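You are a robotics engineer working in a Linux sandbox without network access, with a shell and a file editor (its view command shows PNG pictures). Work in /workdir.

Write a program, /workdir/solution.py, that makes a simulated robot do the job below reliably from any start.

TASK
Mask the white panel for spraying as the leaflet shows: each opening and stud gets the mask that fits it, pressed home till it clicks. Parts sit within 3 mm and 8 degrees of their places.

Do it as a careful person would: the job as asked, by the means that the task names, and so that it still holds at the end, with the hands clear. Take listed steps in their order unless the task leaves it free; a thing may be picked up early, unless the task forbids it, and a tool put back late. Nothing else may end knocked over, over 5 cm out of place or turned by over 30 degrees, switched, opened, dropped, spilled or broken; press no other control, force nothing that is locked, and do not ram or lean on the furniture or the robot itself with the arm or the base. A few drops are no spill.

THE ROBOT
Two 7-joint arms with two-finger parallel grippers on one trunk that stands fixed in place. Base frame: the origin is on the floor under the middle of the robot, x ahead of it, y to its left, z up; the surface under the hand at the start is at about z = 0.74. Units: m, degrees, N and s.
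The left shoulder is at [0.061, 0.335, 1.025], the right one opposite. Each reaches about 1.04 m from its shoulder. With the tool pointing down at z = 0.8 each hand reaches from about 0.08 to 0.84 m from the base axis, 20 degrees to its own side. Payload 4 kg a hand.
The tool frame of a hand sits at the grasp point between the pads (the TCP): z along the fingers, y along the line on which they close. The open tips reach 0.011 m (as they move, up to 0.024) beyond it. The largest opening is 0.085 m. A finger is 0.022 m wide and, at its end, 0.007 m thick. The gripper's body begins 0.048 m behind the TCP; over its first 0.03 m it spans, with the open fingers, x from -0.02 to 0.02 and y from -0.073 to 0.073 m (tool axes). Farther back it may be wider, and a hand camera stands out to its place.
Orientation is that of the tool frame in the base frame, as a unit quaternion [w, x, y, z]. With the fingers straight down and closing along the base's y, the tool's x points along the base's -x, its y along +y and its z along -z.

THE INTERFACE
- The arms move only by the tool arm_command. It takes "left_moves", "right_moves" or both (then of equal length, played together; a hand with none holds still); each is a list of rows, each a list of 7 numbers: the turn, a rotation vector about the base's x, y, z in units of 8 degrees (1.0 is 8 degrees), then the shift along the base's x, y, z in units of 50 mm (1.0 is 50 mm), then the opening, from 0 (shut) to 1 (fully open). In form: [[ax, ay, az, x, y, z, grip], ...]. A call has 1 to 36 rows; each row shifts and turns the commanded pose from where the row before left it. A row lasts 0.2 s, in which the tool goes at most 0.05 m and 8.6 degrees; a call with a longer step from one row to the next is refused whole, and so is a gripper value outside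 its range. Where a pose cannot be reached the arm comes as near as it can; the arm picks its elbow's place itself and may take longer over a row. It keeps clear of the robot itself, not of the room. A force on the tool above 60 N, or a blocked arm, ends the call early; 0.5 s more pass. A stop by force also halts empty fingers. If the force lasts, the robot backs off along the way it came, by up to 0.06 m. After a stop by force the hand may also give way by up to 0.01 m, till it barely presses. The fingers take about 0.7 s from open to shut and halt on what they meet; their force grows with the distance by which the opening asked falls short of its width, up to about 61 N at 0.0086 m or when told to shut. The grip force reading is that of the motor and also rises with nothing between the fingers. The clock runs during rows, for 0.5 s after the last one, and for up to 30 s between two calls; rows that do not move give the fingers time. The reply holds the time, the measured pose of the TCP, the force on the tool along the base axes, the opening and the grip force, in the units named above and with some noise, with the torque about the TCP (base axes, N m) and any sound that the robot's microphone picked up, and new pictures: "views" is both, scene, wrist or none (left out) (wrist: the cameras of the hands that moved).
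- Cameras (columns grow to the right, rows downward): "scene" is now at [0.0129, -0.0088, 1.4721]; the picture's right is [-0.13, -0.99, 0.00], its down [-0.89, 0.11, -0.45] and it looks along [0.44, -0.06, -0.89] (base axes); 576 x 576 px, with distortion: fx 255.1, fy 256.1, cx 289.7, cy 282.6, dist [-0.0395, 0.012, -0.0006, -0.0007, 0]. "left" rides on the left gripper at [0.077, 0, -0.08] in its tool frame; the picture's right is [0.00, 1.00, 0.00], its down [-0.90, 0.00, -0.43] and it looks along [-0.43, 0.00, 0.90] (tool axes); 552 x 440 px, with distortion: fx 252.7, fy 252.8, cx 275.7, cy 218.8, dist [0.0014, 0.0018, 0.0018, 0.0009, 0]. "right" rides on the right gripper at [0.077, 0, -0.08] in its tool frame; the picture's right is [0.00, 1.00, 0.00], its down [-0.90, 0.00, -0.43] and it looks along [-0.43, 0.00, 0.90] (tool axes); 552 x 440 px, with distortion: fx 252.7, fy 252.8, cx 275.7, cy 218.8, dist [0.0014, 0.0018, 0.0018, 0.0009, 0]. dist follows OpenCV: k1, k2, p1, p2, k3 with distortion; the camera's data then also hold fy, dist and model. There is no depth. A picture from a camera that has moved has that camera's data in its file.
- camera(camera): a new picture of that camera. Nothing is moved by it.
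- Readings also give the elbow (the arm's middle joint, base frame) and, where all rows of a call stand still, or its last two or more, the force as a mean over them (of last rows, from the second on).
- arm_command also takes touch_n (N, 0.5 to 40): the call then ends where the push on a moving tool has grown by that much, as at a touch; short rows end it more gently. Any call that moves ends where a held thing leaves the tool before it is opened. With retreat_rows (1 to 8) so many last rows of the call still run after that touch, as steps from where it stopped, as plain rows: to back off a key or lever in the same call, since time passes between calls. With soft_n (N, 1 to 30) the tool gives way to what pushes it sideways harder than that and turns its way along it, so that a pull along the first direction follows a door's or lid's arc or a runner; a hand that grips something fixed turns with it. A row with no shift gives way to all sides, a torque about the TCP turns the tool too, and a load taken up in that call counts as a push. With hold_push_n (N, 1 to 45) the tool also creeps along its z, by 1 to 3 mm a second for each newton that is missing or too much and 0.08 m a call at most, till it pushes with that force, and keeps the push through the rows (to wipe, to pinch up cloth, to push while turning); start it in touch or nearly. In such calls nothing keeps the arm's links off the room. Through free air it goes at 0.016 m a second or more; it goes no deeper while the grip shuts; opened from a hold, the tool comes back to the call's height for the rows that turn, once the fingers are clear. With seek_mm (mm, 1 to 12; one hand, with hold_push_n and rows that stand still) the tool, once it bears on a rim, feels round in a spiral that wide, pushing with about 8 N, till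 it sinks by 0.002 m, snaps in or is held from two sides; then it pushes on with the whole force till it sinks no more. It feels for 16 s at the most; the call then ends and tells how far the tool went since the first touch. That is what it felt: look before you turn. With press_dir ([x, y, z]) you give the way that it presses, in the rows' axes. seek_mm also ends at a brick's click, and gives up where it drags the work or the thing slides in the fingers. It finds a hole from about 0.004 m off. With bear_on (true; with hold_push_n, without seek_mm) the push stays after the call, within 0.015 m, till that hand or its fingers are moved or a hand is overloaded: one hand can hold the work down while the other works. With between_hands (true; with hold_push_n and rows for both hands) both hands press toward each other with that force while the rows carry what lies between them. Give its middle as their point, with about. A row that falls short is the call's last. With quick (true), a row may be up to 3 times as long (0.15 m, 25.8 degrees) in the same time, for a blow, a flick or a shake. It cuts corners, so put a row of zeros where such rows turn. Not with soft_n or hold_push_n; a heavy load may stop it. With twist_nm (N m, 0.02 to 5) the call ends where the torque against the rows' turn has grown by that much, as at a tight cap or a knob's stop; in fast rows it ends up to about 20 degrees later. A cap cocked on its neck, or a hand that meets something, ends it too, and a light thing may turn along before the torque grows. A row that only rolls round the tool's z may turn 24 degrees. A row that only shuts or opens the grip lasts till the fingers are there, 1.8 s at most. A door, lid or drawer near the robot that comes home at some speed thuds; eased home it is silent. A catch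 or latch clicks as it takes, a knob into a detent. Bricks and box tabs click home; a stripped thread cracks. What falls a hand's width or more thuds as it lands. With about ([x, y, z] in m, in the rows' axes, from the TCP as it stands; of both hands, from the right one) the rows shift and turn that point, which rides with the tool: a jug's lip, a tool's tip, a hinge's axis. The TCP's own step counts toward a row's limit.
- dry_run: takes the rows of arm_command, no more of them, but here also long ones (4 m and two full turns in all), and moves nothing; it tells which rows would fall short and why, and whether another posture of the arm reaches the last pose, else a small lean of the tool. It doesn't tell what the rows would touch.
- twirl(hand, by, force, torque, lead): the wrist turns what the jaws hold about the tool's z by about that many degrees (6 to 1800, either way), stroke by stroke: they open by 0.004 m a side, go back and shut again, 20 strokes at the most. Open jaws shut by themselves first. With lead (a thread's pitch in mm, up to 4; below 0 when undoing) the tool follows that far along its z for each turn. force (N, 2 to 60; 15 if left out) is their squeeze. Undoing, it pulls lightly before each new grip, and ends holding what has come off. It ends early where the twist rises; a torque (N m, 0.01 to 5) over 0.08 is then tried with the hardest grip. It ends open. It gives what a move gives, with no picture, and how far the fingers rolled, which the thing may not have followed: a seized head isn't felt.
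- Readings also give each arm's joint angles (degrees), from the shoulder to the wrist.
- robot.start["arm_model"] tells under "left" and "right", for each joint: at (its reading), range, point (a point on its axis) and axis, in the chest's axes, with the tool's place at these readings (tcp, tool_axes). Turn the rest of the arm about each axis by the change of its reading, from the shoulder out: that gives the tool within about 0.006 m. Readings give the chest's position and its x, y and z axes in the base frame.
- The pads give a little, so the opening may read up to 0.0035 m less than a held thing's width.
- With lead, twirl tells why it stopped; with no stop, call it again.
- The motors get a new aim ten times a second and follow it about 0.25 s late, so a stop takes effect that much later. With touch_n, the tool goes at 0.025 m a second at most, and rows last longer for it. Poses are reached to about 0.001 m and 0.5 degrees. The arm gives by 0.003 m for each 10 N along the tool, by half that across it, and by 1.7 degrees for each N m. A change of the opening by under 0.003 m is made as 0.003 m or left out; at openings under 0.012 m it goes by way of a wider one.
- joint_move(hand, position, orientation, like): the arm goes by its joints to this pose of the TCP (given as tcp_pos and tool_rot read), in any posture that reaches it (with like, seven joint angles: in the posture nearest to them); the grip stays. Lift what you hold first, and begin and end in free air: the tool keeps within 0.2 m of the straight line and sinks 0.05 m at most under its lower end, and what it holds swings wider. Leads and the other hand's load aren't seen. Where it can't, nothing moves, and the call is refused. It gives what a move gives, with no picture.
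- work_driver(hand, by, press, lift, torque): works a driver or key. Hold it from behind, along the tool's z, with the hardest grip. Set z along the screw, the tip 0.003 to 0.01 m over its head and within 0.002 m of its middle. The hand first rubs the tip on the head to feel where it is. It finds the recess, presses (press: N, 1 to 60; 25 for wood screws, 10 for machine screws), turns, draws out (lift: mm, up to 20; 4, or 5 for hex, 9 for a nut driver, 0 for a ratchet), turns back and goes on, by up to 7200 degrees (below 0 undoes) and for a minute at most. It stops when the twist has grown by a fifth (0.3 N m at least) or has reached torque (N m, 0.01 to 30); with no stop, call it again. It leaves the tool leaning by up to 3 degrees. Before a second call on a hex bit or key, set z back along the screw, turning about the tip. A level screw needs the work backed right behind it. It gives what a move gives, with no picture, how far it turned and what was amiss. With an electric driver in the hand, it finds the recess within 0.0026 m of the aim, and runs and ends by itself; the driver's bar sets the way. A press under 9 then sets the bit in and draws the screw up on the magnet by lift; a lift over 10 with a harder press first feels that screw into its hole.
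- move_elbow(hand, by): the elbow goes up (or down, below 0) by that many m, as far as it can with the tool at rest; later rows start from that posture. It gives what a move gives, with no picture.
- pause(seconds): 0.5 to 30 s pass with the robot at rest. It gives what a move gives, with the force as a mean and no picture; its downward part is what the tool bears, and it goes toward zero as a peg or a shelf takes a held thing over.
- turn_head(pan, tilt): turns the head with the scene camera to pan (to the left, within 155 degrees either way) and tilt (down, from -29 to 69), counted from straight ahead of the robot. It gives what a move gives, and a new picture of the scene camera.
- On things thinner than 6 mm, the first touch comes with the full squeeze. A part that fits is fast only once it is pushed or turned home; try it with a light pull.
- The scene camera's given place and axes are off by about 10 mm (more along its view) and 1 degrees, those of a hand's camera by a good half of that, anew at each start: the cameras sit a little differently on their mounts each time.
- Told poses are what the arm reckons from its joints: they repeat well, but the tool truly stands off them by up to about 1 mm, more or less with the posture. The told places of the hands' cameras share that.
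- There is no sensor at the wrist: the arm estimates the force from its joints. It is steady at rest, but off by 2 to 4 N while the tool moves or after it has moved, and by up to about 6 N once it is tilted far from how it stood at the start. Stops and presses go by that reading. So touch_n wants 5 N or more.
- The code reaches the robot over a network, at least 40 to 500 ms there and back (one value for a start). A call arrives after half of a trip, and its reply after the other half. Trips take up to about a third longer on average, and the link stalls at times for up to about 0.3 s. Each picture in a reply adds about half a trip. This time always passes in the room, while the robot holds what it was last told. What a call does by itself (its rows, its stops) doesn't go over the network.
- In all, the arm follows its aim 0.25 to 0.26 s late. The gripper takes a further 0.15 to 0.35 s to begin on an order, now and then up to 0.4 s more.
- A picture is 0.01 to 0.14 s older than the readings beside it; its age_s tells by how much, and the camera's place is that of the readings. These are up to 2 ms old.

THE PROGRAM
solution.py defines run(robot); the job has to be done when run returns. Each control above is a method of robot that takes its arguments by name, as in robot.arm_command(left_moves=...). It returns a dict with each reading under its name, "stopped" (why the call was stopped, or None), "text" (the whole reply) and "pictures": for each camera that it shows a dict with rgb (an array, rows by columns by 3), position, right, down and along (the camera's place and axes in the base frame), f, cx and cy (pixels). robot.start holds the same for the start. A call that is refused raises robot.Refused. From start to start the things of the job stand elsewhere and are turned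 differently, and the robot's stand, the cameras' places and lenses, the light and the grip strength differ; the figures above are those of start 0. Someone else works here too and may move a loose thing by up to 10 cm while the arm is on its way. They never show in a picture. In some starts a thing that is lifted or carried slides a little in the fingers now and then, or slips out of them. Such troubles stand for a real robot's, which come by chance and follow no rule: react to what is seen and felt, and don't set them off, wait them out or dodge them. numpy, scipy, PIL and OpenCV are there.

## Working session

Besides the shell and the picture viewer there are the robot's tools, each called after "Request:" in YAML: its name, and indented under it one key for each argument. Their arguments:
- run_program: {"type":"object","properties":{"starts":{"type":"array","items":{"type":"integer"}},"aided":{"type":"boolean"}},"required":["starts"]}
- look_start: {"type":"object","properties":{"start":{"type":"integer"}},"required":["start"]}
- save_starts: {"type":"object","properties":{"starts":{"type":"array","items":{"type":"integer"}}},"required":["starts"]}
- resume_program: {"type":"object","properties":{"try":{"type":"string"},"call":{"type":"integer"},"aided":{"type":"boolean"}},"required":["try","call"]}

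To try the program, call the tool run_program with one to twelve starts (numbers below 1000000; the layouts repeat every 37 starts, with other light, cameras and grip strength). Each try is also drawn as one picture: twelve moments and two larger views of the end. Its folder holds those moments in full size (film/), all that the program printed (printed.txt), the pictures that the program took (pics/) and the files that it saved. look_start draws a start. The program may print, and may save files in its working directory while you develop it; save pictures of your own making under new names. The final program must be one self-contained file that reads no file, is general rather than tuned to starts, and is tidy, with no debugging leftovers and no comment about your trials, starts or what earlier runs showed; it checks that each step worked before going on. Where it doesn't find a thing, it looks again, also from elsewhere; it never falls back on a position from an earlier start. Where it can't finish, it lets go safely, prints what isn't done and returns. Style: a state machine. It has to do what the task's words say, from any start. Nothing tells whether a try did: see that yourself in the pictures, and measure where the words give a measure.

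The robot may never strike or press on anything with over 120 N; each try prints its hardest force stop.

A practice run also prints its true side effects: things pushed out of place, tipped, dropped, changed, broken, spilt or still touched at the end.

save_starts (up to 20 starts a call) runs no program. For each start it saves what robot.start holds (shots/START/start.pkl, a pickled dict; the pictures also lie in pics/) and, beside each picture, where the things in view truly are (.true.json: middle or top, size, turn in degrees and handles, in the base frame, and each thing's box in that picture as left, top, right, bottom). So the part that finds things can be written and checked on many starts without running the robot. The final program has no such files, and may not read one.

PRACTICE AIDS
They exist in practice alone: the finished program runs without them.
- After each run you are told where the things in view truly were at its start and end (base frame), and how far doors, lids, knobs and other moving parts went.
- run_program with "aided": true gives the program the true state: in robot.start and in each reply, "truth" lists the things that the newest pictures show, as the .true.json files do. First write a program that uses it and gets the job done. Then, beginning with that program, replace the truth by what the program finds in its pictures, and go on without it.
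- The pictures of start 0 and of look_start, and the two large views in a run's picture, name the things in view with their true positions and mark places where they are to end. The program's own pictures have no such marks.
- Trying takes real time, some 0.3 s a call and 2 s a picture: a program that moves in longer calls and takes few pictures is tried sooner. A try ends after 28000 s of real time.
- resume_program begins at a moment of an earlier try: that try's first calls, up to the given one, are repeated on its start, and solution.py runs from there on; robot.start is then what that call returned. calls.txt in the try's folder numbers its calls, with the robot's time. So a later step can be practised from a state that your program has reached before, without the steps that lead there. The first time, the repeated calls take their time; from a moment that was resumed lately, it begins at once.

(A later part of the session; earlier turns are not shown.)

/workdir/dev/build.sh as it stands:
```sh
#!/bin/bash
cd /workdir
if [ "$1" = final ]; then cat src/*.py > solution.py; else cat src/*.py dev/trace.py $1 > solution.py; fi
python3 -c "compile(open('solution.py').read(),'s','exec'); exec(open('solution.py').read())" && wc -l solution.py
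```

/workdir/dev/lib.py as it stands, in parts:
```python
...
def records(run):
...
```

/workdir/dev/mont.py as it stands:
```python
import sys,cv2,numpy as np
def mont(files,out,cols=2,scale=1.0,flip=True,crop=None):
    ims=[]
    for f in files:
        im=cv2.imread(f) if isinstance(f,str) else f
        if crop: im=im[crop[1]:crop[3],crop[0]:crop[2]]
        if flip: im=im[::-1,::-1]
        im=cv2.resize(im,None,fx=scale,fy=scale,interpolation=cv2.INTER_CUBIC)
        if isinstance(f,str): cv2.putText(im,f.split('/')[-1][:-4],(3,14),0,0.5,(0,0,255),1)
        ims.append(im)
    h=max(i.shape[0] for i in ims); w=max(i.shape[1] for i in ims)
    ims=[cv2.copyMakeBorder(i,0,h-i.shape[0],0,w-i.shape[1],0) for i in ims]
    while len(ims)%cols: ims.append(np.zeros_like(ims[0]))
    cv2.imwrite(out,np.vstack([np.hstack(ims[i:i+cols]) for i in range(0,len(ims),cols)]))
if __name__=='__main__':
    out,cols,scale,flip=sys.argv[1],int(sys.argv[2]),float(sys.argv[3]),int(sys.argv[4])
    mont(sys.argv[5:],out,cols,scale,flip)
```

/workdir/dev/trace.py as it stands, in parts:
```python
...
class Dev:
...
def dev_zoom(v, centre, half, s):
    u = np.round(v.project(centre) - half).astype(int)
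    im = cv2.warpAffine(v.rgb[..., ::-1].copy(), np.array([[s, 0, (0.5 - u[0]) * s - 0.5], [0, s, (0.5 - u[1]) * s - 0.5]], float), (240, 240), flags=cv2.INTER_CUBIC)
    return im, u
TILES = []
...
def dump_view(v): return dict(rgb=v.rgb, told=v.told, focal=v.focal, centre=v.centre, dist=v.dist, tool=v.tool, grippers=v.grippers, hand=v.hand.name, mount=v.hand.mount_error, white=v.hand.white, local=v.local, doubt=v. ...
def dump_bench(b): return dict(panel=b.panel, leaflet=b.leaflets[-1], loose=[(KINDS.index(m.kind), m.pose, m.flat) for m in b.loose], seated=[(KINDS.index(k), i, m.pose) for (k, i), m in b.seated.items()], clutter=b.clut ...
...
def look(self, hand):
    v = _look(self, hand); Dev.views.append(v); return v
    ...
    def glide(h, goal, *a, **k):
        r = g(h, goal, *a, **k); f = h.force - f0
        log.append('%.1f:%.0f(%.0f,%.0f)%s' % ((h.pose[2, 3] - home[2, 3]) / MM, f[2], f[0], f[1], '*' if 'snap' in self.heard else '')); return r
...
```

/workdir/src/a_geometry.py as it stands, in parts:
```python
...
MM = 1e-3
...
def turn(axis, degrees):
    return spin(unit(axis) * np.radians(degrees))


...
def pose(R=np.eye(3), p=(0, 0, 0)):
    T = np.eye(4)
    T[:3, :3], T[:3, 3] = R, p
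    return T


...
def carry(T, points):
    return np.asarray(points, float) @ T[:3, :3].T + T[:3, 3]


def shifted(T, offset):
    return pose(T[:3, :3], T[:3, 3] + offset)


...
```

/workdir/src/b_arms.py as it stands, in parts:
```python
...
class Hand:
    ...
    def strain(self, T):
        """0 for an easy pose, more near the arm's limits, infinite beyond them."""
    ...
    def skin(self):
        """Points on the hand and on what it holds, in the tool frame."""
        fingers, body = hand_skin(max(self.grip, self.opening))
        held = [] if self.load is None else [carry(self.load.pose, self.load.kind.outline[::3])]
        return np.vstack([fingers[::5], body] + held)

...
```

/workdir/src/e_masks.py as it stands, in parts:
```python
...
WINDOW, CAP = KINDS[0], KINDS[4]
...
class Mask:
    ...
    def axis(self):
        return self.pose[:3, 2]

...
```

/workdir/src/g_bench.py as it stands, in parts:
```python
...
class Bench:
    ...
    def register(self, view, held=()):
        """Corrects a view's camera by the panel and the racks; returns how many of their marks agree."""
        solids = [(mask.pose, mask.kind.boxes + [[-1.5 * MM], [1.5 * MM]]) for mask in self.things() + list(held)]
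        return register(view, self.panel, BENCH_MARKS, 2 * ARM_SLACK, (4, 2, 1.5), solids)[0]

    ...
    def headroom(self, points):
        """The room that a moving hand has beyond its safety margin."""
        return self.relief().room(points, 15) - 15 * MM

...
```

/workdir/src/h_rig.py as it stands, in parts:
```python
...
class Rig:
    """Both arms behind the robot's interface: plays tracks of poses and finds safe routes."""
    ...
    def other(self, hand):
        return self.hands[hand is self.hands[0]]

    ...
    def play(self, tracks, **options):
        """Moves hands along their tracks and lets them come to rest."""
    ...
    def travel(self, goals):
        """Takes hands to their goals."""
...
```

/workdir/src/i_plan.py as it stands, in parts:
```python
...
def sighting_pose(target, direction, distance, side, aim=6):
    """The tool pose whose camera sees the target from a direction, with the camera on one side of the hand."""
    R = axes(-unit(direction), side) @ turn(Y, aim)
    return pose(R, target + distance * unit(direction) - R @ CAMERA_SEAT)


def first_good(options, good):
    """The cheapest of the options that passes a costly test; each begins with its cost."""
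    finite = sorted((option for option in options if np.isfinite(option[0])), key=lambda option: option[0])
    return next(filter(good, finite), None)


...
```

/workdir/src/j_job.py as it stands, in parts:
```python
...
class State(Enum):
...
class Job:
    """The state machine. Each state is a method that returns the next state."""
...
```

```bash
cd /workdir; sed -n 345,352p src/j_job.py; grep -v "text:" runs/010_start2/printed.txt | cut -c1-260 | sed -n '1,400p' | awk 'NR>45' | tail -150 | head -120
```

```text
        for hand in rig.hands:
            if not hand.grips_something():
                hand.load = None
        rig.travel({hand: shifted(hand.pose, Z * max(0, -self.bench.headroom(carry(hand.pose, hand.skin()))))
                    for hand in rig.hands})
        return State.DISPATCH if self.carrier else State.SURVEY if self.calibrated else State.LOCATE

    def inspect(self):
    hollow 1.63
hand over: the second hand missed the cap
[399 688s] RECOVER right open 8.8 pitch 91
[401 690s] HAND_OVER right open 8.8 pitch 91
    fit 0.65 d [0.3 0.8 0.2] 1.5deg terr [ 3.5  2.8 -0.5] -1
    fit 0.61 d [ 0.2 -2.7  4.3] 2.6deg terr [ 3.4  3.6 -0.6] -2
    fit 0.68 d [ 0.  -2.   4.8] 16.1deg terr [ 3.4  2.1 -0.2] 4
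    fit 0.56 d [ 0.3  5.5 -3.5] 12.3deg terr [ 3.4  4.1 -0.8] -7
    fit 0.64 d [-0.6 -4.6 12.7] 26.3deg terr [3.3 2.2 0.7] 14
    fit 0.38 d [-0.1 10.1 -4.7] 5.7deg terr [ 3.3  6.4 -2.1] -32
    hollow 0.00
[411 705s] SEAT left open 9.2 pitch 10
    reg 153 [-0.2 -0.3  0.5 -1.3  1.7  0.7]
    reg 121 [ 0.2  1.5  0.6  0.6 -2.  -0.5]
    fit 0.88 d [ 0.5  0.9 -0.6] 8.4deg terr [-1.4 -0.5  0.4] 4
[414 713s] SEAT left open 9.2 pitch 2
    reg 143 [-0.2  0.1  0.4 -1.4  1.3  0.4]
    reg 128 [ 0.2  1.6  0.2  0.3 -2.5  0.1]
    fit 0.86 d [ 0.2  1.4 -1. ] 1.5deg terr [-1.5  0.6 -0.1] -7
    press 13.9:3(-1,1) 13.9:6(-2,1) 13.8:8(-1,2) 13.7:12(-0,0) 13.6:3(-1,-0) lat [ 1.4 -0.1] 0.5deg open 8.8
seat: the cap didn't go in
[429 731s] RECOVER left open 8.8 pitch 3
[431 733s] SEAT left open 8.8 pitch 3
    reg 147 [-0.1 -0.1  0.5 -1.6  1.2  0.6]
    reg 126 [ 0.3  1.6  0.3  0.3 -2.5  0.2]
    fit 0.89 d [-0.5 -0.5  0.6] 1.2deg terr [-1.6  0.8  0.9] -5
    press 14.2:5(-1,0) 14.2:7(-1,-1) 14.2:11(-2,0) 14.1:4(0,-1) lat [ 0.5 -0.7] 0.1deg open 8.8
seat: the cap didn't go in
[445 750s] RECOVER left open 8.8 pitch 2
[447 752s] SEAT left open 8.8 pitch 2
    reg 144 [-0.2 -0.1  0.3 -1.9  1.1 -0. ]
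    reg 129 [ 0.3  1.7  0.3  0.4 -1.9 -1. ]
    fit 0.87 d [ 0.5  1.3 -0.9] 4.5deg terr [-1.   1.1 -0.5] -2
    press 13.3:3(0,0) 13.3:6(-2,2) 13.3:10(-2,3) 13.3:12(-1,2) 13.3:3(1,1) lat [ 0.3 -0.5] 0.2deg open 8.8
seat: the cap didn't go in
[462 769s] RECOVER left open 8.8 pitch 6
[464 772s] SET_DOWN left open 8.8 pitch 6
[468 783s] PICK yellow [-120   40    7] tilt 90 right cost 1.6 lean 0 pitch 90 w 13 gap 4.0 hollow 1.68
    reg 93 [ 0.8  1.5  0.9  0.2  1.7 -2.2]
    fit 0.93 d [-6.1  1.  -0. ] 6.3deg terr [ 0.7 -0.1  0.3] 0
    hollow 0.73
[470 790s] PICK yellow [-151  -11    7] tilt 90 right cost 1.6 lean 0 pitch 90 w 13 gap 4.0 hollow 0.19
    reg 54 [ 0.6  1.3  1.2  0.2 -0.5 -1.6]
    fit 0.92 d [0.6 0.4 0. ] 0.6deg terr [1.5 1.4 0.3] -0
    hollow 0.22
[477 802s] HAND_OVER right open 8.8 pitch 90
    fit 0.84 d [ 0.8 -0.4 -1.1] 8.4deg terr [0.7 1.9 1.5] -108
    hollow -1.43
[480 809s] SET_DOWN right open 8.8 pitch 98
    stopped: stopped in row 8 (right hand): the force on the tool changed by as much as was asked; the commanded pose now lies on the row's line, as far along as t
[484 822s] PICK yellow [-150   90    7] tilt 90 right cost 1.6 lean 0 pitch 90 w 13 gap 4.0 hollow 1.02
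    reg 111 [ 0.3 -0.4  0.2  0.9  0.6 -1.2]
    fit 0.92 d [ 3.3  1.5 -0. ] 0.3deg terr [-0.8  0.1  0.3] 0
    hollow -0.41
[492 835s] HAND_OVER right open 8.4 pitch 90
    fit 0.74 d [4.1 1.1 2. ] 0.6deg terr [3.3 4.3 1.2] -1
    fit 0.74 d [ 4.  -0.3  6.5] 1.8deg terr [3.2 7.5 1.9] 1
    fit 0.77 d [4.  2.4 7.7] 11.2deg terr [3.2 8.6 2.5] 8
    fit 0.67 d [ 4.4 -0.7 -2.9] 7.8deg terr [ 3.6 -1.8 -0.6] -13
    fit 0.81 d [ 3.8  0.3 14.6] 20.1deg terr [ 3.  10.1  2.4] 59
    hollow 0.00
[496 846s] HAND_OVER right open 8.0 pitch 150
    fit 0.63 d [ 0.6 -0.4 -0.8] 8.6deg terr [3.3 8.1 4.2] 68
    fit 0.54 d [ 0.6 -1.6  2.8] 9.5deg terr [ 3.3 12.5  5.7] 69
    fit 0.59 d [ 0.6 -5.2  1.7] 14.0deg terr [3.3 9.1 1.5] 93
    fit 0.71 d [ 0.7 -4.  -5.7] 8.3deg terr [ 3.4 -2.8  2.2] 31
    fit 0.51 d [ 0.7 -2.8  6.2] 5.6deg terr [ 3.4 18.  -2. ] 105
    fit 0.74 d [ 1.   0.9 -6.2] 1.9deg terr [ 3.6 -2.9  0.9] 17
    hollow 0.56
[499 848s] HAND_OVER right open 8.0 pitch 108
    fit 0.63 d [ 0.   1.7 -0.1] 5.4deg terr [ 3.8 -0.6  1.7] 22
    fit 0.61 d [ 0.1 -0.2  3.7] 1.0deg terr [3.8 1.9 1.5] 18
    fit 0.58 d [-0.1  1.7  3.9] 10.4deg terr [3.6 3.8 2.8] 27
    fit 0.58 d [0.2 8.9 2.5] 3.7deg terr [3.9 1.4 5.4] 1
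    fit 0.52 d [-0.1 -1.7  8.2] 3.4deg terr [3.7 5.8 1. ] 60
    fit 0.55 d [ 0.2  8.5 -3.5] 7.9deg terr [ 3.8 -2.  -3.2] -31
    hollow 0.00
hand over: the second hand missed the cap
[509 867s] RECOVER right open 8.0 pitch 114
[511 869s] HAND_OVER right open 8.0 pitch 114
    fit 0.61 d [0.2 0.6 0.3] 2.1deg terr [ 4.  -0.2  2.2] 21
    fit 0.57 d [ 0.1 -0.7  4.2] 5.3deg terr [4.  3.2 2.4] 17
    fit 0.42 d [-0.   3.3  3.8] 15.4deg terr [3.8 7.  2.4] 58
    fit 0.59 d [ 0.3  5.8 -2.8] 2.9deg terr [ 4.1 -0.2  0.6] 6
    fit 0.43 d [ 0.1 -2.1  8.9] 5.4deg terr [4.  7.  1.1] 68
    fit 0.55 d [ 0.3  7.1 -3.8] 7.4deg terr [ 4.  -2.1 -2.6] -25
    hollow 0.00
hand over: the second hand missed the cap
[521 882s] RECOVER right open 8.0 pitch 112
[523 885s] SET_DOWN right open 8.0 pitch 112
[528 899s] PICK yellow [-151   91    7] tilt 90 right cost 1.6 lean 0 pitch 90 w 13 gap 4.0 hollow 1.18
    reg 99 [ 0.  -0.3  0.3  1.   0.7 -1. ]
    fit 0.94 d [-2.2  5.3 -0. ] 4.4deg terr [-0.9  0.3  0.3] 0
    hollow -0.26
[536 911s] HAND_OVER right open 8.4 pitch 90
    fit 0.79 d [ 3.9  1.6 -0.2] 1.1deg terr [ 3.2  1.4 -0.2] 0
    fit 0.79 d [ 3.8 -0.7  3.9] 1.4deg terr [3.1 3.6 0. ] -0
    fit 0.80 d [3.7 0.  4.7] 15.2deg terr [3.  2.7 0.3] 6
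    fit 0.69 d [ 4.2  0.1 -5.5] 4.6deg terr [ 3.5 -4.4 -2.3] -15
    fit 0.77 d [ 3.5 -1.  12.6] 26.5deg terr [2.7 5.2 1.1] 14
    fit 0.67 d [ 4.2  2.2 -2.3] 0.7deg terr [ 3.5 -5.1  0.4] -39
    hollow 0.00
hand over: the second hand missed the cap
[547 934s] RECOVER right open 8.4 pitch 95
[549 937s] HAND_OVER right open 8.4 pitch 95
    fit 0.70 d [ 0.6 -1.6 -1.3] 6.7deg terr [ 3.2  1.4 -0.2] -0
    fit 0.69 d [ 0.6 -5.7  2.8] 7.1deg terr [ 3.2  1.8 -0.2] -1
    fit 0.68 d [ 0.5 -4.1  4.9] 19.5deg terr [3.2 1.5 0.3] 7
    fit 0.68 d [ 0.7  2.4 -5.9] 8.7deg terr [ 3.3  1.1 -0.5] -5
    fit 0.60 d [ 0.4 -5.9 13.7] 30.9deg terr [3.1 2.4 1.1] 15
    fit 0.67 d [ 0.7  6.  -4. ] 3.0deg terr [3.3 1.4 2. ] -37
    hollow 1.88
[552 942s] HAND_OVER right open 8.4 pitch 88
    fit 0.76 d [-0.2 -0.6  0.7] 1.0deg terr [ 3.6  1.2 -0.4] 0
    fit 0.77 d [-0.2 -2.1  5.1] 1.1deg terr [3.6 4.3 0. ] 0
    fit 0.76 d [-0.2 -2.   6.3] 12.2deg terr [3.6 2.3 0.3] 7
    fit 0.66 d [-0.1 -1.2 -5.2] 1.6deg terr [ 3.7 -3.3 -2.5] -19
    fit 0.71 d [-0.2 -3.1 15.9] 11.4deg terr [3.5 3.9 2.6] 28
    fit 0.62 d [-0.1  1.7 -1.1] 0.9deg terr [ 3.7 -3.   1.8] -40
    hollow 1.35
```

```bash
cd /workdir; cat > /tmp/t.py <<'E'
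import sys; sys.path.insert(0,'dev')
from lib import *
R=records('010')
for r in R:
    if r['call'] in (379,411,414):
        print(r['call'], r['state'])
        for o in r['truth']:
            if 'cap' in o['name'] or 'stud' in o['name'] or 'panel' in o['name']: print('  ', {k:v for k,v in o.items() if k!='box'})
E
python3 /tmp/t.py; grep -n "seek\|hold_push" -r dev/*.py runs/00*/calls.txt | cut -c1-200 | head -20; head -c 1500 runs/010_start2/calls.txt
```

```text
379 pick
   {'name': 'masking cap', 'centre': [0.423, -0.112, 0.746], 'size': [0.013, 0.013, 0.024], 'yaw': -151.0, 'tilt': 90, 'foot_top_z': [0.74, 0.753]}
   {'name': 'masking cap', 'centre': [0.629, -0.392, 0.746], 'size': [0.013, 0.013, 0.024], 'yaw': -93.0, 'tilt': 90, 'foot_top_z': [0.737, 0.755]}
   {'name': 'masking cap', 'centre': [0.562, -0.285, 0.76], 'size': [0.013, 0.013, 0.024], 'yaw': -21.0, 'tilt': 90, 'foot_top_z': [0.754, 0.767]}
411 seat
   {'name': 'masking cap', 'centre': [0.423, -0.112, 0.746], 'size': [0.013, 0.013, 0.024], 'yaw': -151.0, 'tilt': 90, 'foot_top_z': [0.74, 0.753]}
   {'name': 'masking cap', 'centre': [0.629, -0.392, 0.746], 'size': [0.013, 0.013, 0.024], 'yaw': -93.0, 'tilt': 90, 'foot_top_z': [0.737, 0.755]}
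   {'name': 'masking cap', 'centre': [0.531, -0.122, 0.835], 'size': [0.013, 0.013, 0.024], 'yaw': 119.0, 'tilt': 4, 'foot_top_z': [0.822, 0.847]}
414 seat
   {'name': 'masking cap', 'centre': [0.423, -0.112, 0.746], 'size': [0.013, 0.013, 0.024], 'yaw': -151.0, 'tilt': 90, 'foot_top_z': [0.74, 0.753]}
   {'name': 'masking cap', 'centre': [0.629, -0.392, 0.746], 'size': [0.013, 0.013, 0.024], 'yaw': -93.0, 'tilt': 90, 'foot_top_z': [0.737, 0.755]}
   {'name': 'masking cap', 'centre': [0.531, -0.124, 0.826], 'size': [0.013, 0.013, 0.024], 'yaw': 119.0, 'tilt': 6, 'foot_top_z': [0.813, 0.838]}
1 1.6 s arm_command
2 1.8 s camera
3 2.0 s camera
4 4.3 s arm_command
5 4.4 s camera
6 4.7 s camera
7 6.8 s arm_command
8 7.0 s camera
9 7.2 s camera
10 10.4 s arm_command
11 10.5 s camera
12 10.7 s camera
13 13.7 s arm_command
14 13.9 s camera
15 14.1 s camera
16 18.2 s arm_command
17 18.4 s camera
18 21.7 s arm_command
19 21.9 s camera
20 33.0 s arm_command
21 33.1 s camera
22 34.8 s arm_command
23 37.2 s arm_command
24 38.9 s arm_command
25 40.8 s arm_command
26 42.2 s arm_command
27 44.9 s arm_command
28 46.0 s arm_command
29 47.3 s arm_command
30 51.0 s arm_command
31 51.2 s camera
32 51.4 s camera
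33 53.8 s arm_command
34 53.9 s camera
35 54.1 s camera
36 56.0 s arm_command
37 57.2 s arm_command
38 58.5 s arm_command
39 59.7 s arm_command
40 61.0 s arm_command
41 62.2 s arm_command
42 63.5 s arm_command
43 64.8 s arm_command
44 66.0 s arm_command
45 67.3 s arm_command
46 68.5 s arm_command
47 69.8 s arm_command
48 71.1 s arm_command
49 72.3 s arm_command
50 73.6 s arm_command
51 74.8 s arm_command
52 76.1 s arm_command
53 77.3 s arm_command
54 78.6 s arm_command
55 79.9 s arm_command
56 81.1 s arm_command
57 82.4 s arm_command
58 83.7 s arm_command
59 85.4 s arm_command
60 87.3 s arm_command
61 89.0 s arm_command
62 93.1 s arm_command
63 94.4 s arm_command
64 95.7 s arm_command
65 96.9 s arm_command
66 98.2 s arm_command
67 99.4 s arm_command
68 100.7 s arm_command
69 101.9 s arm_command
70 103.2 s arm_command
71 104.4 s arm_command
72 105.7 s arm_command
73 107.0 s arm
```

```bash
cd /workdir; grep -v "text:" runs/010_start2/printed.txt | cut -c1-330 | grep -A6 "SEAT\|HAND_OVER" | sed -n '1,90p'
```

```text
[25 41s] SEAT left open 11.6 pitch 0
seat: the hands are in each other's way
[27 45s] RECOVER left open 11.2 pitch 0
[29 47s] SEAT left open 11.2 pitch 0
    reg 182 [-1.2  0.3 -0.4  0.7 -1.8 -1.8]
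    reg 259 [ 0.5  1.6  0.5 -0.3 -3.3  0.9]
    fit 0.94 d [ 0.7  2.9 -2. ] 8.0deg terr [-0.1  2.9 -2.4] 7
[32 51s] SEAT left open 11.2 pitch 8
    reg 195 [-1.1  0.1 -0.4 -0.6 -1.5 -1.2]
    reg 281 [ 0.7  2.   0.9  1.4 -2.7 -0.9]
    fit 0.93 d [-0.1  0.9 -2.3] 5.5deg terr [ 0.4  2.6 -4.6] -3
    stopped: stopped in row 3 (left hand): the arm was blocked; the commanded pose is now the measured one
    press 8.1:-0(1,1) 4.6:1(1,1) 2.3:1(0,1) 2.1:4(-0,2) 1.9:7(-2,3) 2.0:9(0,2) 2.2:13(-2,4) 2.2:15(-1,4) 2.3:19(-2,3) 2.3:21(-3,3) 2.2:23(-3,3) 2.2:27(-4,3) 2.1:29(-4,4) 2.0:32(-4,3) 1.8:35(-5,4) 1.1:37(-4,3) -0.8:38(-5,4) -0.9:41(-3,2) -1.0:41(-4,3) -1.0:4(-3,3) lat [0.6 0.7] 0.4deg open 12.0
[61 89s] PRESS 
--
[150 246s] SEAT right open 11.2 pitch 0
    reg 178 [-0.1  1.2  0.7  2.  -1.7 -1.8]
    reg 345 [-0.5 -2.5  0.5 -1.3 -2.7  0.9]
    fit 0.85 d [ 1.8  1.6 -0.2] 1.7deg terr [ 0.6  0.7 -1.1] 1
    press 7.6:1(-1,-1) 4.9:0(-0,-1) 2.6:-1(1,-1) 2.3:3(2,-2) 1.8:6(1,-2) 1.7:9(0,-1) 1.6:12(-1,-2) 1.5:17(-2,-2) 1.4:18(-1,-1) 1.3:22(-2,-2) 1.2:27(-4,-3) 1.1:29(-4,-2) 0.6:32(-4,-2)* 0.6:4(3,-2) lat [1.1 0. ] 0.4deg open 12.0
    fit 0.97 d [0.6 0.1 0.2] 0.3deg terr [ 0.6  0.8 -0.8] 0
[176 282s] PICK purple [168 272   8] tilt 96 left cost 1.9 lean 6 pitch 90 w 31 gap 4.0 
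--
[184 302s] HAND_OVER left open 29.6 pitch 90
    fit 0.96 d [-0.6  1.6 -1.8] 3.4deg terr [-0.6  0.5 -2.2] -3
[195 324s] SEAT right open 11.2 pitch 0
    reg 173 [ 0.1  0.7  0.9  0.7 -2.1 -3. ]
    reg 230 [-0.9 -1.9  0.6 -2.4 -1.3  1.3]
    fit 0.93 d [ 1.8 -0.1  2.2] 1.3deg terr [ 1.1  1.1 -1.5] 0
    press 7.5:0(0,-1) 5.4:1(-0,-1) 2.3:1(0,-3) 1.9:2(1,-3) 1.6:6(1,-3) 1.4:10(-0,-5) 1.4:13(-1,-4) 1.3:16(-2,-4) 1.2:20(-2,-4) 1.2:23(-3,-5) 0.9:27(-3,-5) 0.2:28(-2,-2)* 0.2:5(-1,-3) lat [ 1.4 -0.2] 1.0deg open 12.0
    fit 0.96 d [ 0.3 -0.   0.1] 0.5deg terr [ 0.2  0.6 -0.9] 1
[222 366s] PICK purple [ 36 296   8] tilt 96 left cost 1.5 lean 12 pitch 98 w 31 gap 4.0 MOVE 
--
[242 407s] HAND_OVER left open 29.6 pitch 100
    fit 0.81 d [-0.7 -2.3 -0.2] 0.7deg terr [-0.1 -2.1  0.4] 1
[251 426s] SEAT right open 11.2 pitch 0
    reg 176 [-0.3  1.   0.6  0.8 -0.1 -2. ]
    reg 267 [-0.4 -2.5  0.6 -0.5 -2.   1.2]
    fit 0.93 d [ 1.5  0.7 -3.7] 1.6deg terr [ 1.   0.  -0.6] 2
    press 8.1:1(-1,-0) 4.7:2(-0,-0) 2.6:0(0,0) 1.7:2(1,-0) 1.5:8(-0,0) 1.4:11(-0,-0) 1.3:16(-1,0) 1.2:19(-3,-1) 1.1:23(-4,-2) 0.1:27(-5,-2)* 0.2:4(2,-0) lat [0.7 0. ] 0.5deg open 12.0
    fit 0.96 d [ 0.3 -0.  -0. ] 0.7deg terr [ 0.6  0.6 -1. ] 1
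[274 467s] PICK green [-155 -172   17] tilt 0 right cost 0.1 lean 0 pitch 0 w 17 gap 4.0 
--
[282 484s] SEAT right open 14.8 pitch 0
    reg 224 [ 0.2 -0.3  0.4 -0.1 -0.4 -1.7]
    reg 250 [-1.  -1.9  0.3  0.1 -2.   1.1]
    fit 0.96 d [ 3.2 -0.3 -0.5] 1.9deg terr [ 0.4  1.4 -1.2] 2
    press 8.7:0(-0,-2) 6.6:-1(0,-2) 4.5:-1(2,-1) 1.7:-1(1,-2) 1.2:2(1,-1) 1.1:6(2,0) 1.0:9(1,-0) 0.9:13(-1,-0) 0.8:17(-2,-1) 0.7:20(-1,-0) 0.6:24(-3,1) -0.4:27(-4,-0)* -0.4:3(2,-0) lat [0.7 0.4] 0.4deg open 15.6
    fit 0.97 d [ 0.2  0.1 -0.3] 0.5deg terr [ 0.3  0.8 -1.5] 0
[303 515s] PICK blue [-96  30  10] tilt 100 right cost 1.4 lean 0 pitch 100 w 21 gap 4.0 
--
[311 534s] HAND_OVER right open 19.2 pitch 100
    fit 0.93 d [ 0.9  0.5 -2.6] 2.8deg terr [ 0.1  1.9 -0.4] 2
[319 551s] SEAT left open 12.0 pitch 10
    reg 209 [-0.3 -0.1  0.3 -0.9  1.1  0.8]
    reg 178 [-0.2  1.3  0.7  0.9 -1.1 -0.2]
    fit 0.94 d [ 1.1  1.8 -2.7] 0.9deg terr [ 0.3  0.6 -0.8] -0
    press 8.6:0(1,-0) 6.2:1(-1,1) 4.6:2(0,1) 1.6:2(1,0) 1.5:4(-0,2) 1.4:7(-0,2) 1.3:11(-0,1) 1.3:13(0,2) 0.3:17(-4,3)* 0.3:2(-0,1) lat [-0.1  0. ] 0.4deg open 12.4
    fit 0.96 d [-0.1  0.1 -0.4] 0.1deg terr [-0.   0.7 -1.6] 0
[341 583s] PICK blue [-171 -260   10] tilt 100 right cost 1.5 lean 10 pitch 110 w 21 gap 4.0 
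--
[347 596s] HAND_OVER right open 19.6 pitch 110
    fit 0.76 d [1.6 2.3 0.8] 1.7deg terr [ 0.8  2.2 -0.7] -0
    fit 0.76 d [ 1.5 -2.4  4.3] 1.8deg terr [ 0.7  2.4 -0.7] -0
    fit 0.76 d [ 1.5 -0.5  4.6] 18.6deg terr [ 0.7  1.7 -0.8] 0
    fit 0.55 d [1.6 4.2 2.1] 13.0deg terr [0.9 0.5 3.4] -34
    fit 0.52 d [-2.3 -6.   3.8] 3.3deg terr [-3.1 -0.5 -7.8] 42
    fit 0.51 d [1.7 1.8 1.9] 20.6deg terr [ 0.9 -3.7  2.9] -50
[357 613s] SEAT left open 11.6 pitch 0
    reg 188 [-0.  -0.1 -0.  -1.   1.1  0.6]
    reg 172 [-0.1 -0.1 -0.5  1.4 -0.1 -0.4]
    fit 0.95 d [-1.5  0.2 -1.9] 2.5deg terr [-0.   0.2 -0.5] 1
    press 9.5:1(1,0) 6.7:2(0,-1) 4.6:1(-1,0) 2.4:2(0,0) 2.1:6(1,0) 1.9:9(0,-1) 1.6:12(-1,1) 1.3:16(-1,1) 0.5:18(-4,3)* 0.4:4(-1,0) lat [-0.4 -0.3] 0.1deg open 12.4
    fit 0.94 d [ 0.   0.2 -0.1] 0.2deg terr [-0.   0.7 -1.3] 0
[379 643s] PICK yellow [-151  -12    7] tilt 90 right cost 1.6 lean 0 pitch 90 w 13 gap 4.0 hollow 0.07
--
[389 667s] HAND_OVER right open 8.8 pitch 90
    fit 0.74 d [ 3.4 -0.  -1.4] 1.1deg terr [ 2.9  1.3 -0.9] 1
    fit 0.73 d [ 3.4 -3.9  2.8] 1.0deg terr [ 2.9  1.6 -0.9] 0
    fit 0.73 d [ 3.4 -2.7  3.1] 16.8deg terr [ 2.9  1.1 -0.8] 3
    fit 0.74 d [ 3.5  4.  -4.8] 17.8deg terr [ 3.   1.4 -1. ] -2
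    fit 0.50 d [ 3.3 -4.9  5.1] 18.7deg terr [ 2.8  1.9 -6. ] 59
    fit 0.70 d [ 3.4  6.9 -0.6] 5.6deg terr [2.9 1.6 2.9] -44
--
[401 690s] HAND_OVER right open 8.8 pitch 91
    fit 0.65 d [0.3 0.8 0.2] 1.5deg terr [ 3.5  2.8 -0.5] -1
    fit 0.61 d [ 0.2 -2.7  4.3] 2.6deg terr [ 3.4  3.6 -0.6] -2
    fit 0.68 d [ 0.  -2.   4.8] 16.1deg terr [ 3.4  2.1 -0.2] 4
    fit 0.56 d [ 0.3  5.5 -3.5] 12.3deg terr [ 3.4  4.1 -0.8] -7
    fit 0.64 d [-0.6 -4.6 12.7] 26.3deg terr [3.3 2.2 0.7] 14
```

```bash
cd /workdir; cat > dev/e1.py <<'E'

# experiment: grips on a cap
Job.next_kind = property(lambda self: CAP)
_sg = Rig.set_grip
def sg(self, hand, opening):
    if opening == 0 and Dev.state == 'pick':
        for o in (12, 11, 10, 9, 7, 0):
            _sg(self, hand, 0.02); _sg(self, hand, o * MM); self.play({hand: []})
            v = self.look(hand); print('ask', o, 'open %.1f' % (hand.opening / MM), 'force', hand.squeeze)
            im, u = dev_zoom(v, hand.pose[:3, 3] + 0.012 * hand.pose[:3, 2], 50, 2.4); cv2.putText(im, 'ask %d' % o, (2, 12), 0, 0.45, (0, 0, 255)); TILES.append(im)
        _sg(self, hand, 0.02)
        self.glide(hand, shifted(hand.pose, 0.04 * Z))
        for o in (12, 11, 10, 9, 7, 0):
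            _sg(self, hand, 0.02); _sg(self, hand, o * MM); self.play({hand: []})
            print('empty ask', o, 'open %.1f' % (hand.opening / MM), 'force', hand.squeeze)
        raise SystemExit
    _sg(self, hand, opening)
Rig.set_grip = sg
_run = run
def run(robot):
    try: _run(robot)
    except SystemExit: pass
E
dev/build.sh dev/e1.py
```

```text
2144 solution.py
```

Request:
run_program:
  starts: [2]
  aided: true

```text
start 2: the program ran to its end; ended at 103 s after 73 calls; force stops 0; side effects: none; picture: runs/011_start2/film.png
truly, at the start (base frame, m): window mask middle [0.397, 0.103, 0.755], turned 58.0 degrees; slot mask middle [0.611, 0.196, 0.748], turned 74.0 degrees; slot mask middle [0.743, 0.172, 0.748], turned -60.0 degrees; large masking plug middle [0.419, -0.273, 0.757], turned -31.0 degrees; medium masking plug middle [0.479, -0.07, 0.749], turned 41.0 degrees; medium masking plug middle [0.404, -0.36, 0.749], turned -127.0 degrees; masking cap middle [0.423, -0.112, 0.746], turned -151.0 degrees; masking cap middle [0.629, -0.392, 0.746], turned -93.0 degrees; masking cap middle [0.562, -0.285, 0.76], turned -21.0 degrees; small masking plug middle [0.684, 0.214, 0.747], turned 6.0 degrees; small masking plug middle [0.45, -0.157, 0.747], turned -63.0 degrees; small masking plug middle [0.503, 0.197, 0.747], turned -42.0 degrees; small masking plug middle [0.483, 0.025, 0.747], turned 126.0 degrees; sample cover middle [0.485, 0.36, 0.755], turned 0.0 degrees; leaflet middle [0.789, -0.145, 0.873], turned -90.0 degrees
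truly, at the end (base frame, m): window mask middle [0.397, 0.103, 0.755], turned 58.0 degrees; slot mask middle [0.611, 0.196, 0.748], turned 74.0 degrees; slot mask middle [0.743, 0.172, 0.748], turned -60.0 degrees; large masking plug middle [0.419, -0.273, 0.757], turned -31.0 degrees; medium masking plug middle [0.479, -0.07, 0.749], turned 41.0 degrees; medium masking plug middle [0.404, -0.36, 0.749], turned -127.0 degrees; masking cap middle [0.418, -0.105, 0.746], turned 110.0 degrees; masking cap middle [0.629, -0.392, 0.746], turned -93.0 degrees; masking cap middle [0.562, -0.285, 0.76], turned -21.0 degrees; small masking plug middle [0.684, 0.214, 0.747], turned 6.0 degrees; small masking plug middle [0.45, -0.157, 0.747], turned -63.0 degrees; small masking plug middle [0.503, 0.197, 0.747], turned -42.0 degrees; small masking plug middle [0.483, 0.025, 0.747], turned 126.0 degrees; sample cover middle [0.485, 0.36, 0.755], turned 0.0 degrees; brown mailer right inner wall middle [0.365, 0.443, 0.741], turned to 0.0 degrees (shut 90.0, open 0.0); brown mailer right wall top middle [0.365, 0.475, 0.741], turned to 0.0 degrees (shut 90.0, open 0.0)
truly, parts that move: brown mailer right inner wall turns from 90 (shut) to 0 (open) degrees: 0 at the start, 0 to 0 on the way, 0 at the end; brown mailer right wall top turns from 90 (shut) to 0 (open) degrees: 0 at the start, 0 to 0 on the way, 0 at the end
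[0 0s] LOCATE 
    found b0.93 p0.91 p0.90 g0.93 b0.90 b0.92 y0.90 y0.89 y0.87 r0.88 r0.88 r0.87 r0.86 panel [575.  -99.4]
[19 22s] PICK yellow [ -13 -185   20] tilt 90 right cost 1.6 lean 0 pitch 90 w 13 gap 4.0 hollow 0.06
    reg 178 [ 0.3  0.   0.3  0.9 -2.1 -1.2]
    fit 0.92 d [-0.  -0.1 -0. ] 0.3deg terr [ 0.   0.4 -0.5] 0
    hollow -0.14
[21 33s] PICK yellow [ -13 -185   20] tilt 90 right cost 1.6 lean 0 pitch 90 w 13 gap 4.0 hollow 0.07
    reg 242 [ 1.4  0.9  0.6 -1.   1.6 -1.4]
    fit 0.91 d [-1.3  0.6  0. ] 0.7deg terr [-1.2  1.1 -0.5] -0
    hollow -0.28
[23 40s] PICK yellow [-151  -12    7] tilt 90 right cost 1.6 lean 0 pitch 90 w 13 gap 4.0 hollow 0.01
    reg 109 [ 0.8  1.2  1.1 -0.4 -0.9 -1. ]
    fit 0.92 d [0.  0.2 0. ] 0.5deg terr [0.8 1.  0.3] 0
    hollow 0.54
ask 12 open 12.4 force 3.1
ask 11 open 11.6 force 3.7
ask 10 open 10.8 force 7.5
ask 9 open 10.8 force 7.5
ask 7 open 9.6 force 29.3
ask 0 open 8.8 force 59.7
empty ask 12 open 12.4 force 0.0
empty ask 11 open 11.2 force 0.0
empty ask 10 open 10.4 force 0.0
empty ask 9 open 8.8 force 0.1
empty ask 7 open 7.6 force 0.1
empty ask 0 open 0.0 force 48.3
END calls 73 sim 103 real 81 seated 0
```

View /workdir/runs/011_start2/fits0.png

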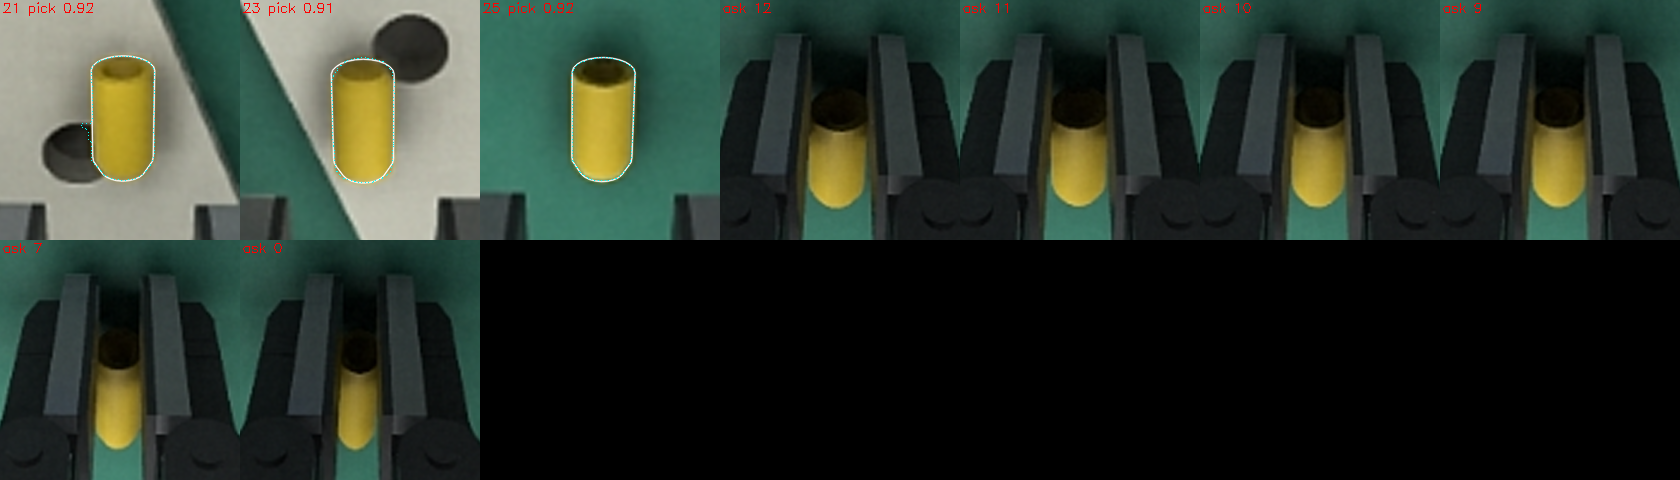

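```bash
cd /workdir; cat > dev/e2.py <<'E'

# experiment: looks at cap ends
def choose(self):
    rig, bench = self.rig, self.bench; out = []
    for cap in [m for m in bench.loose if m.kind is CAP]:
        if abs(cap.axis[2]) > 0.5: continue
        for sign in (-1, 1):
            for el, dist in ((62, 0.164), (42, 0.15)):
                end = cap.middle + sign * 0.012 * cap.axis; d = sign * cap.axis * np.cos(np.radians(el)) + Z * np.sin(np.radians(el))
                opts = []
                for hand in rig.hands:
                    for roll in range(-180, 180, 30):
                        T = sighting_pose(end, d, dist, turn(d, roll) @ -Z, 0)
                        opts.append((hand.strain(T) + abs(roll) / 90 + max(0, -hand.side * end[1]) * 8, hand, T))
                best = first_good(opts, lambda o: bench.headroom(carry(o[2], o[1].skin())) > -0.008)
                if not best: continue
                _, hand, T = best
                try: rig.travel({hand: T, rig.other(hand): rig.other(hand).park})
                except Setback as e: print(e); continue
                v = rig.look(hand); bench.register(v)
                out.append(dict(view=dump_view(v), cap=cap.pose, sign=sign, el=el, hollow=cap.hollow, truth=Dev.truth))
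    pickle.dump(dict(bench=dump_bench(bench), looks=out), open('caps.pkl', 'wb'))
    return State.DONE
Job.choose = choose
E
dev/build.sh dev/e2.py
```

```text
2146 solution.py
```

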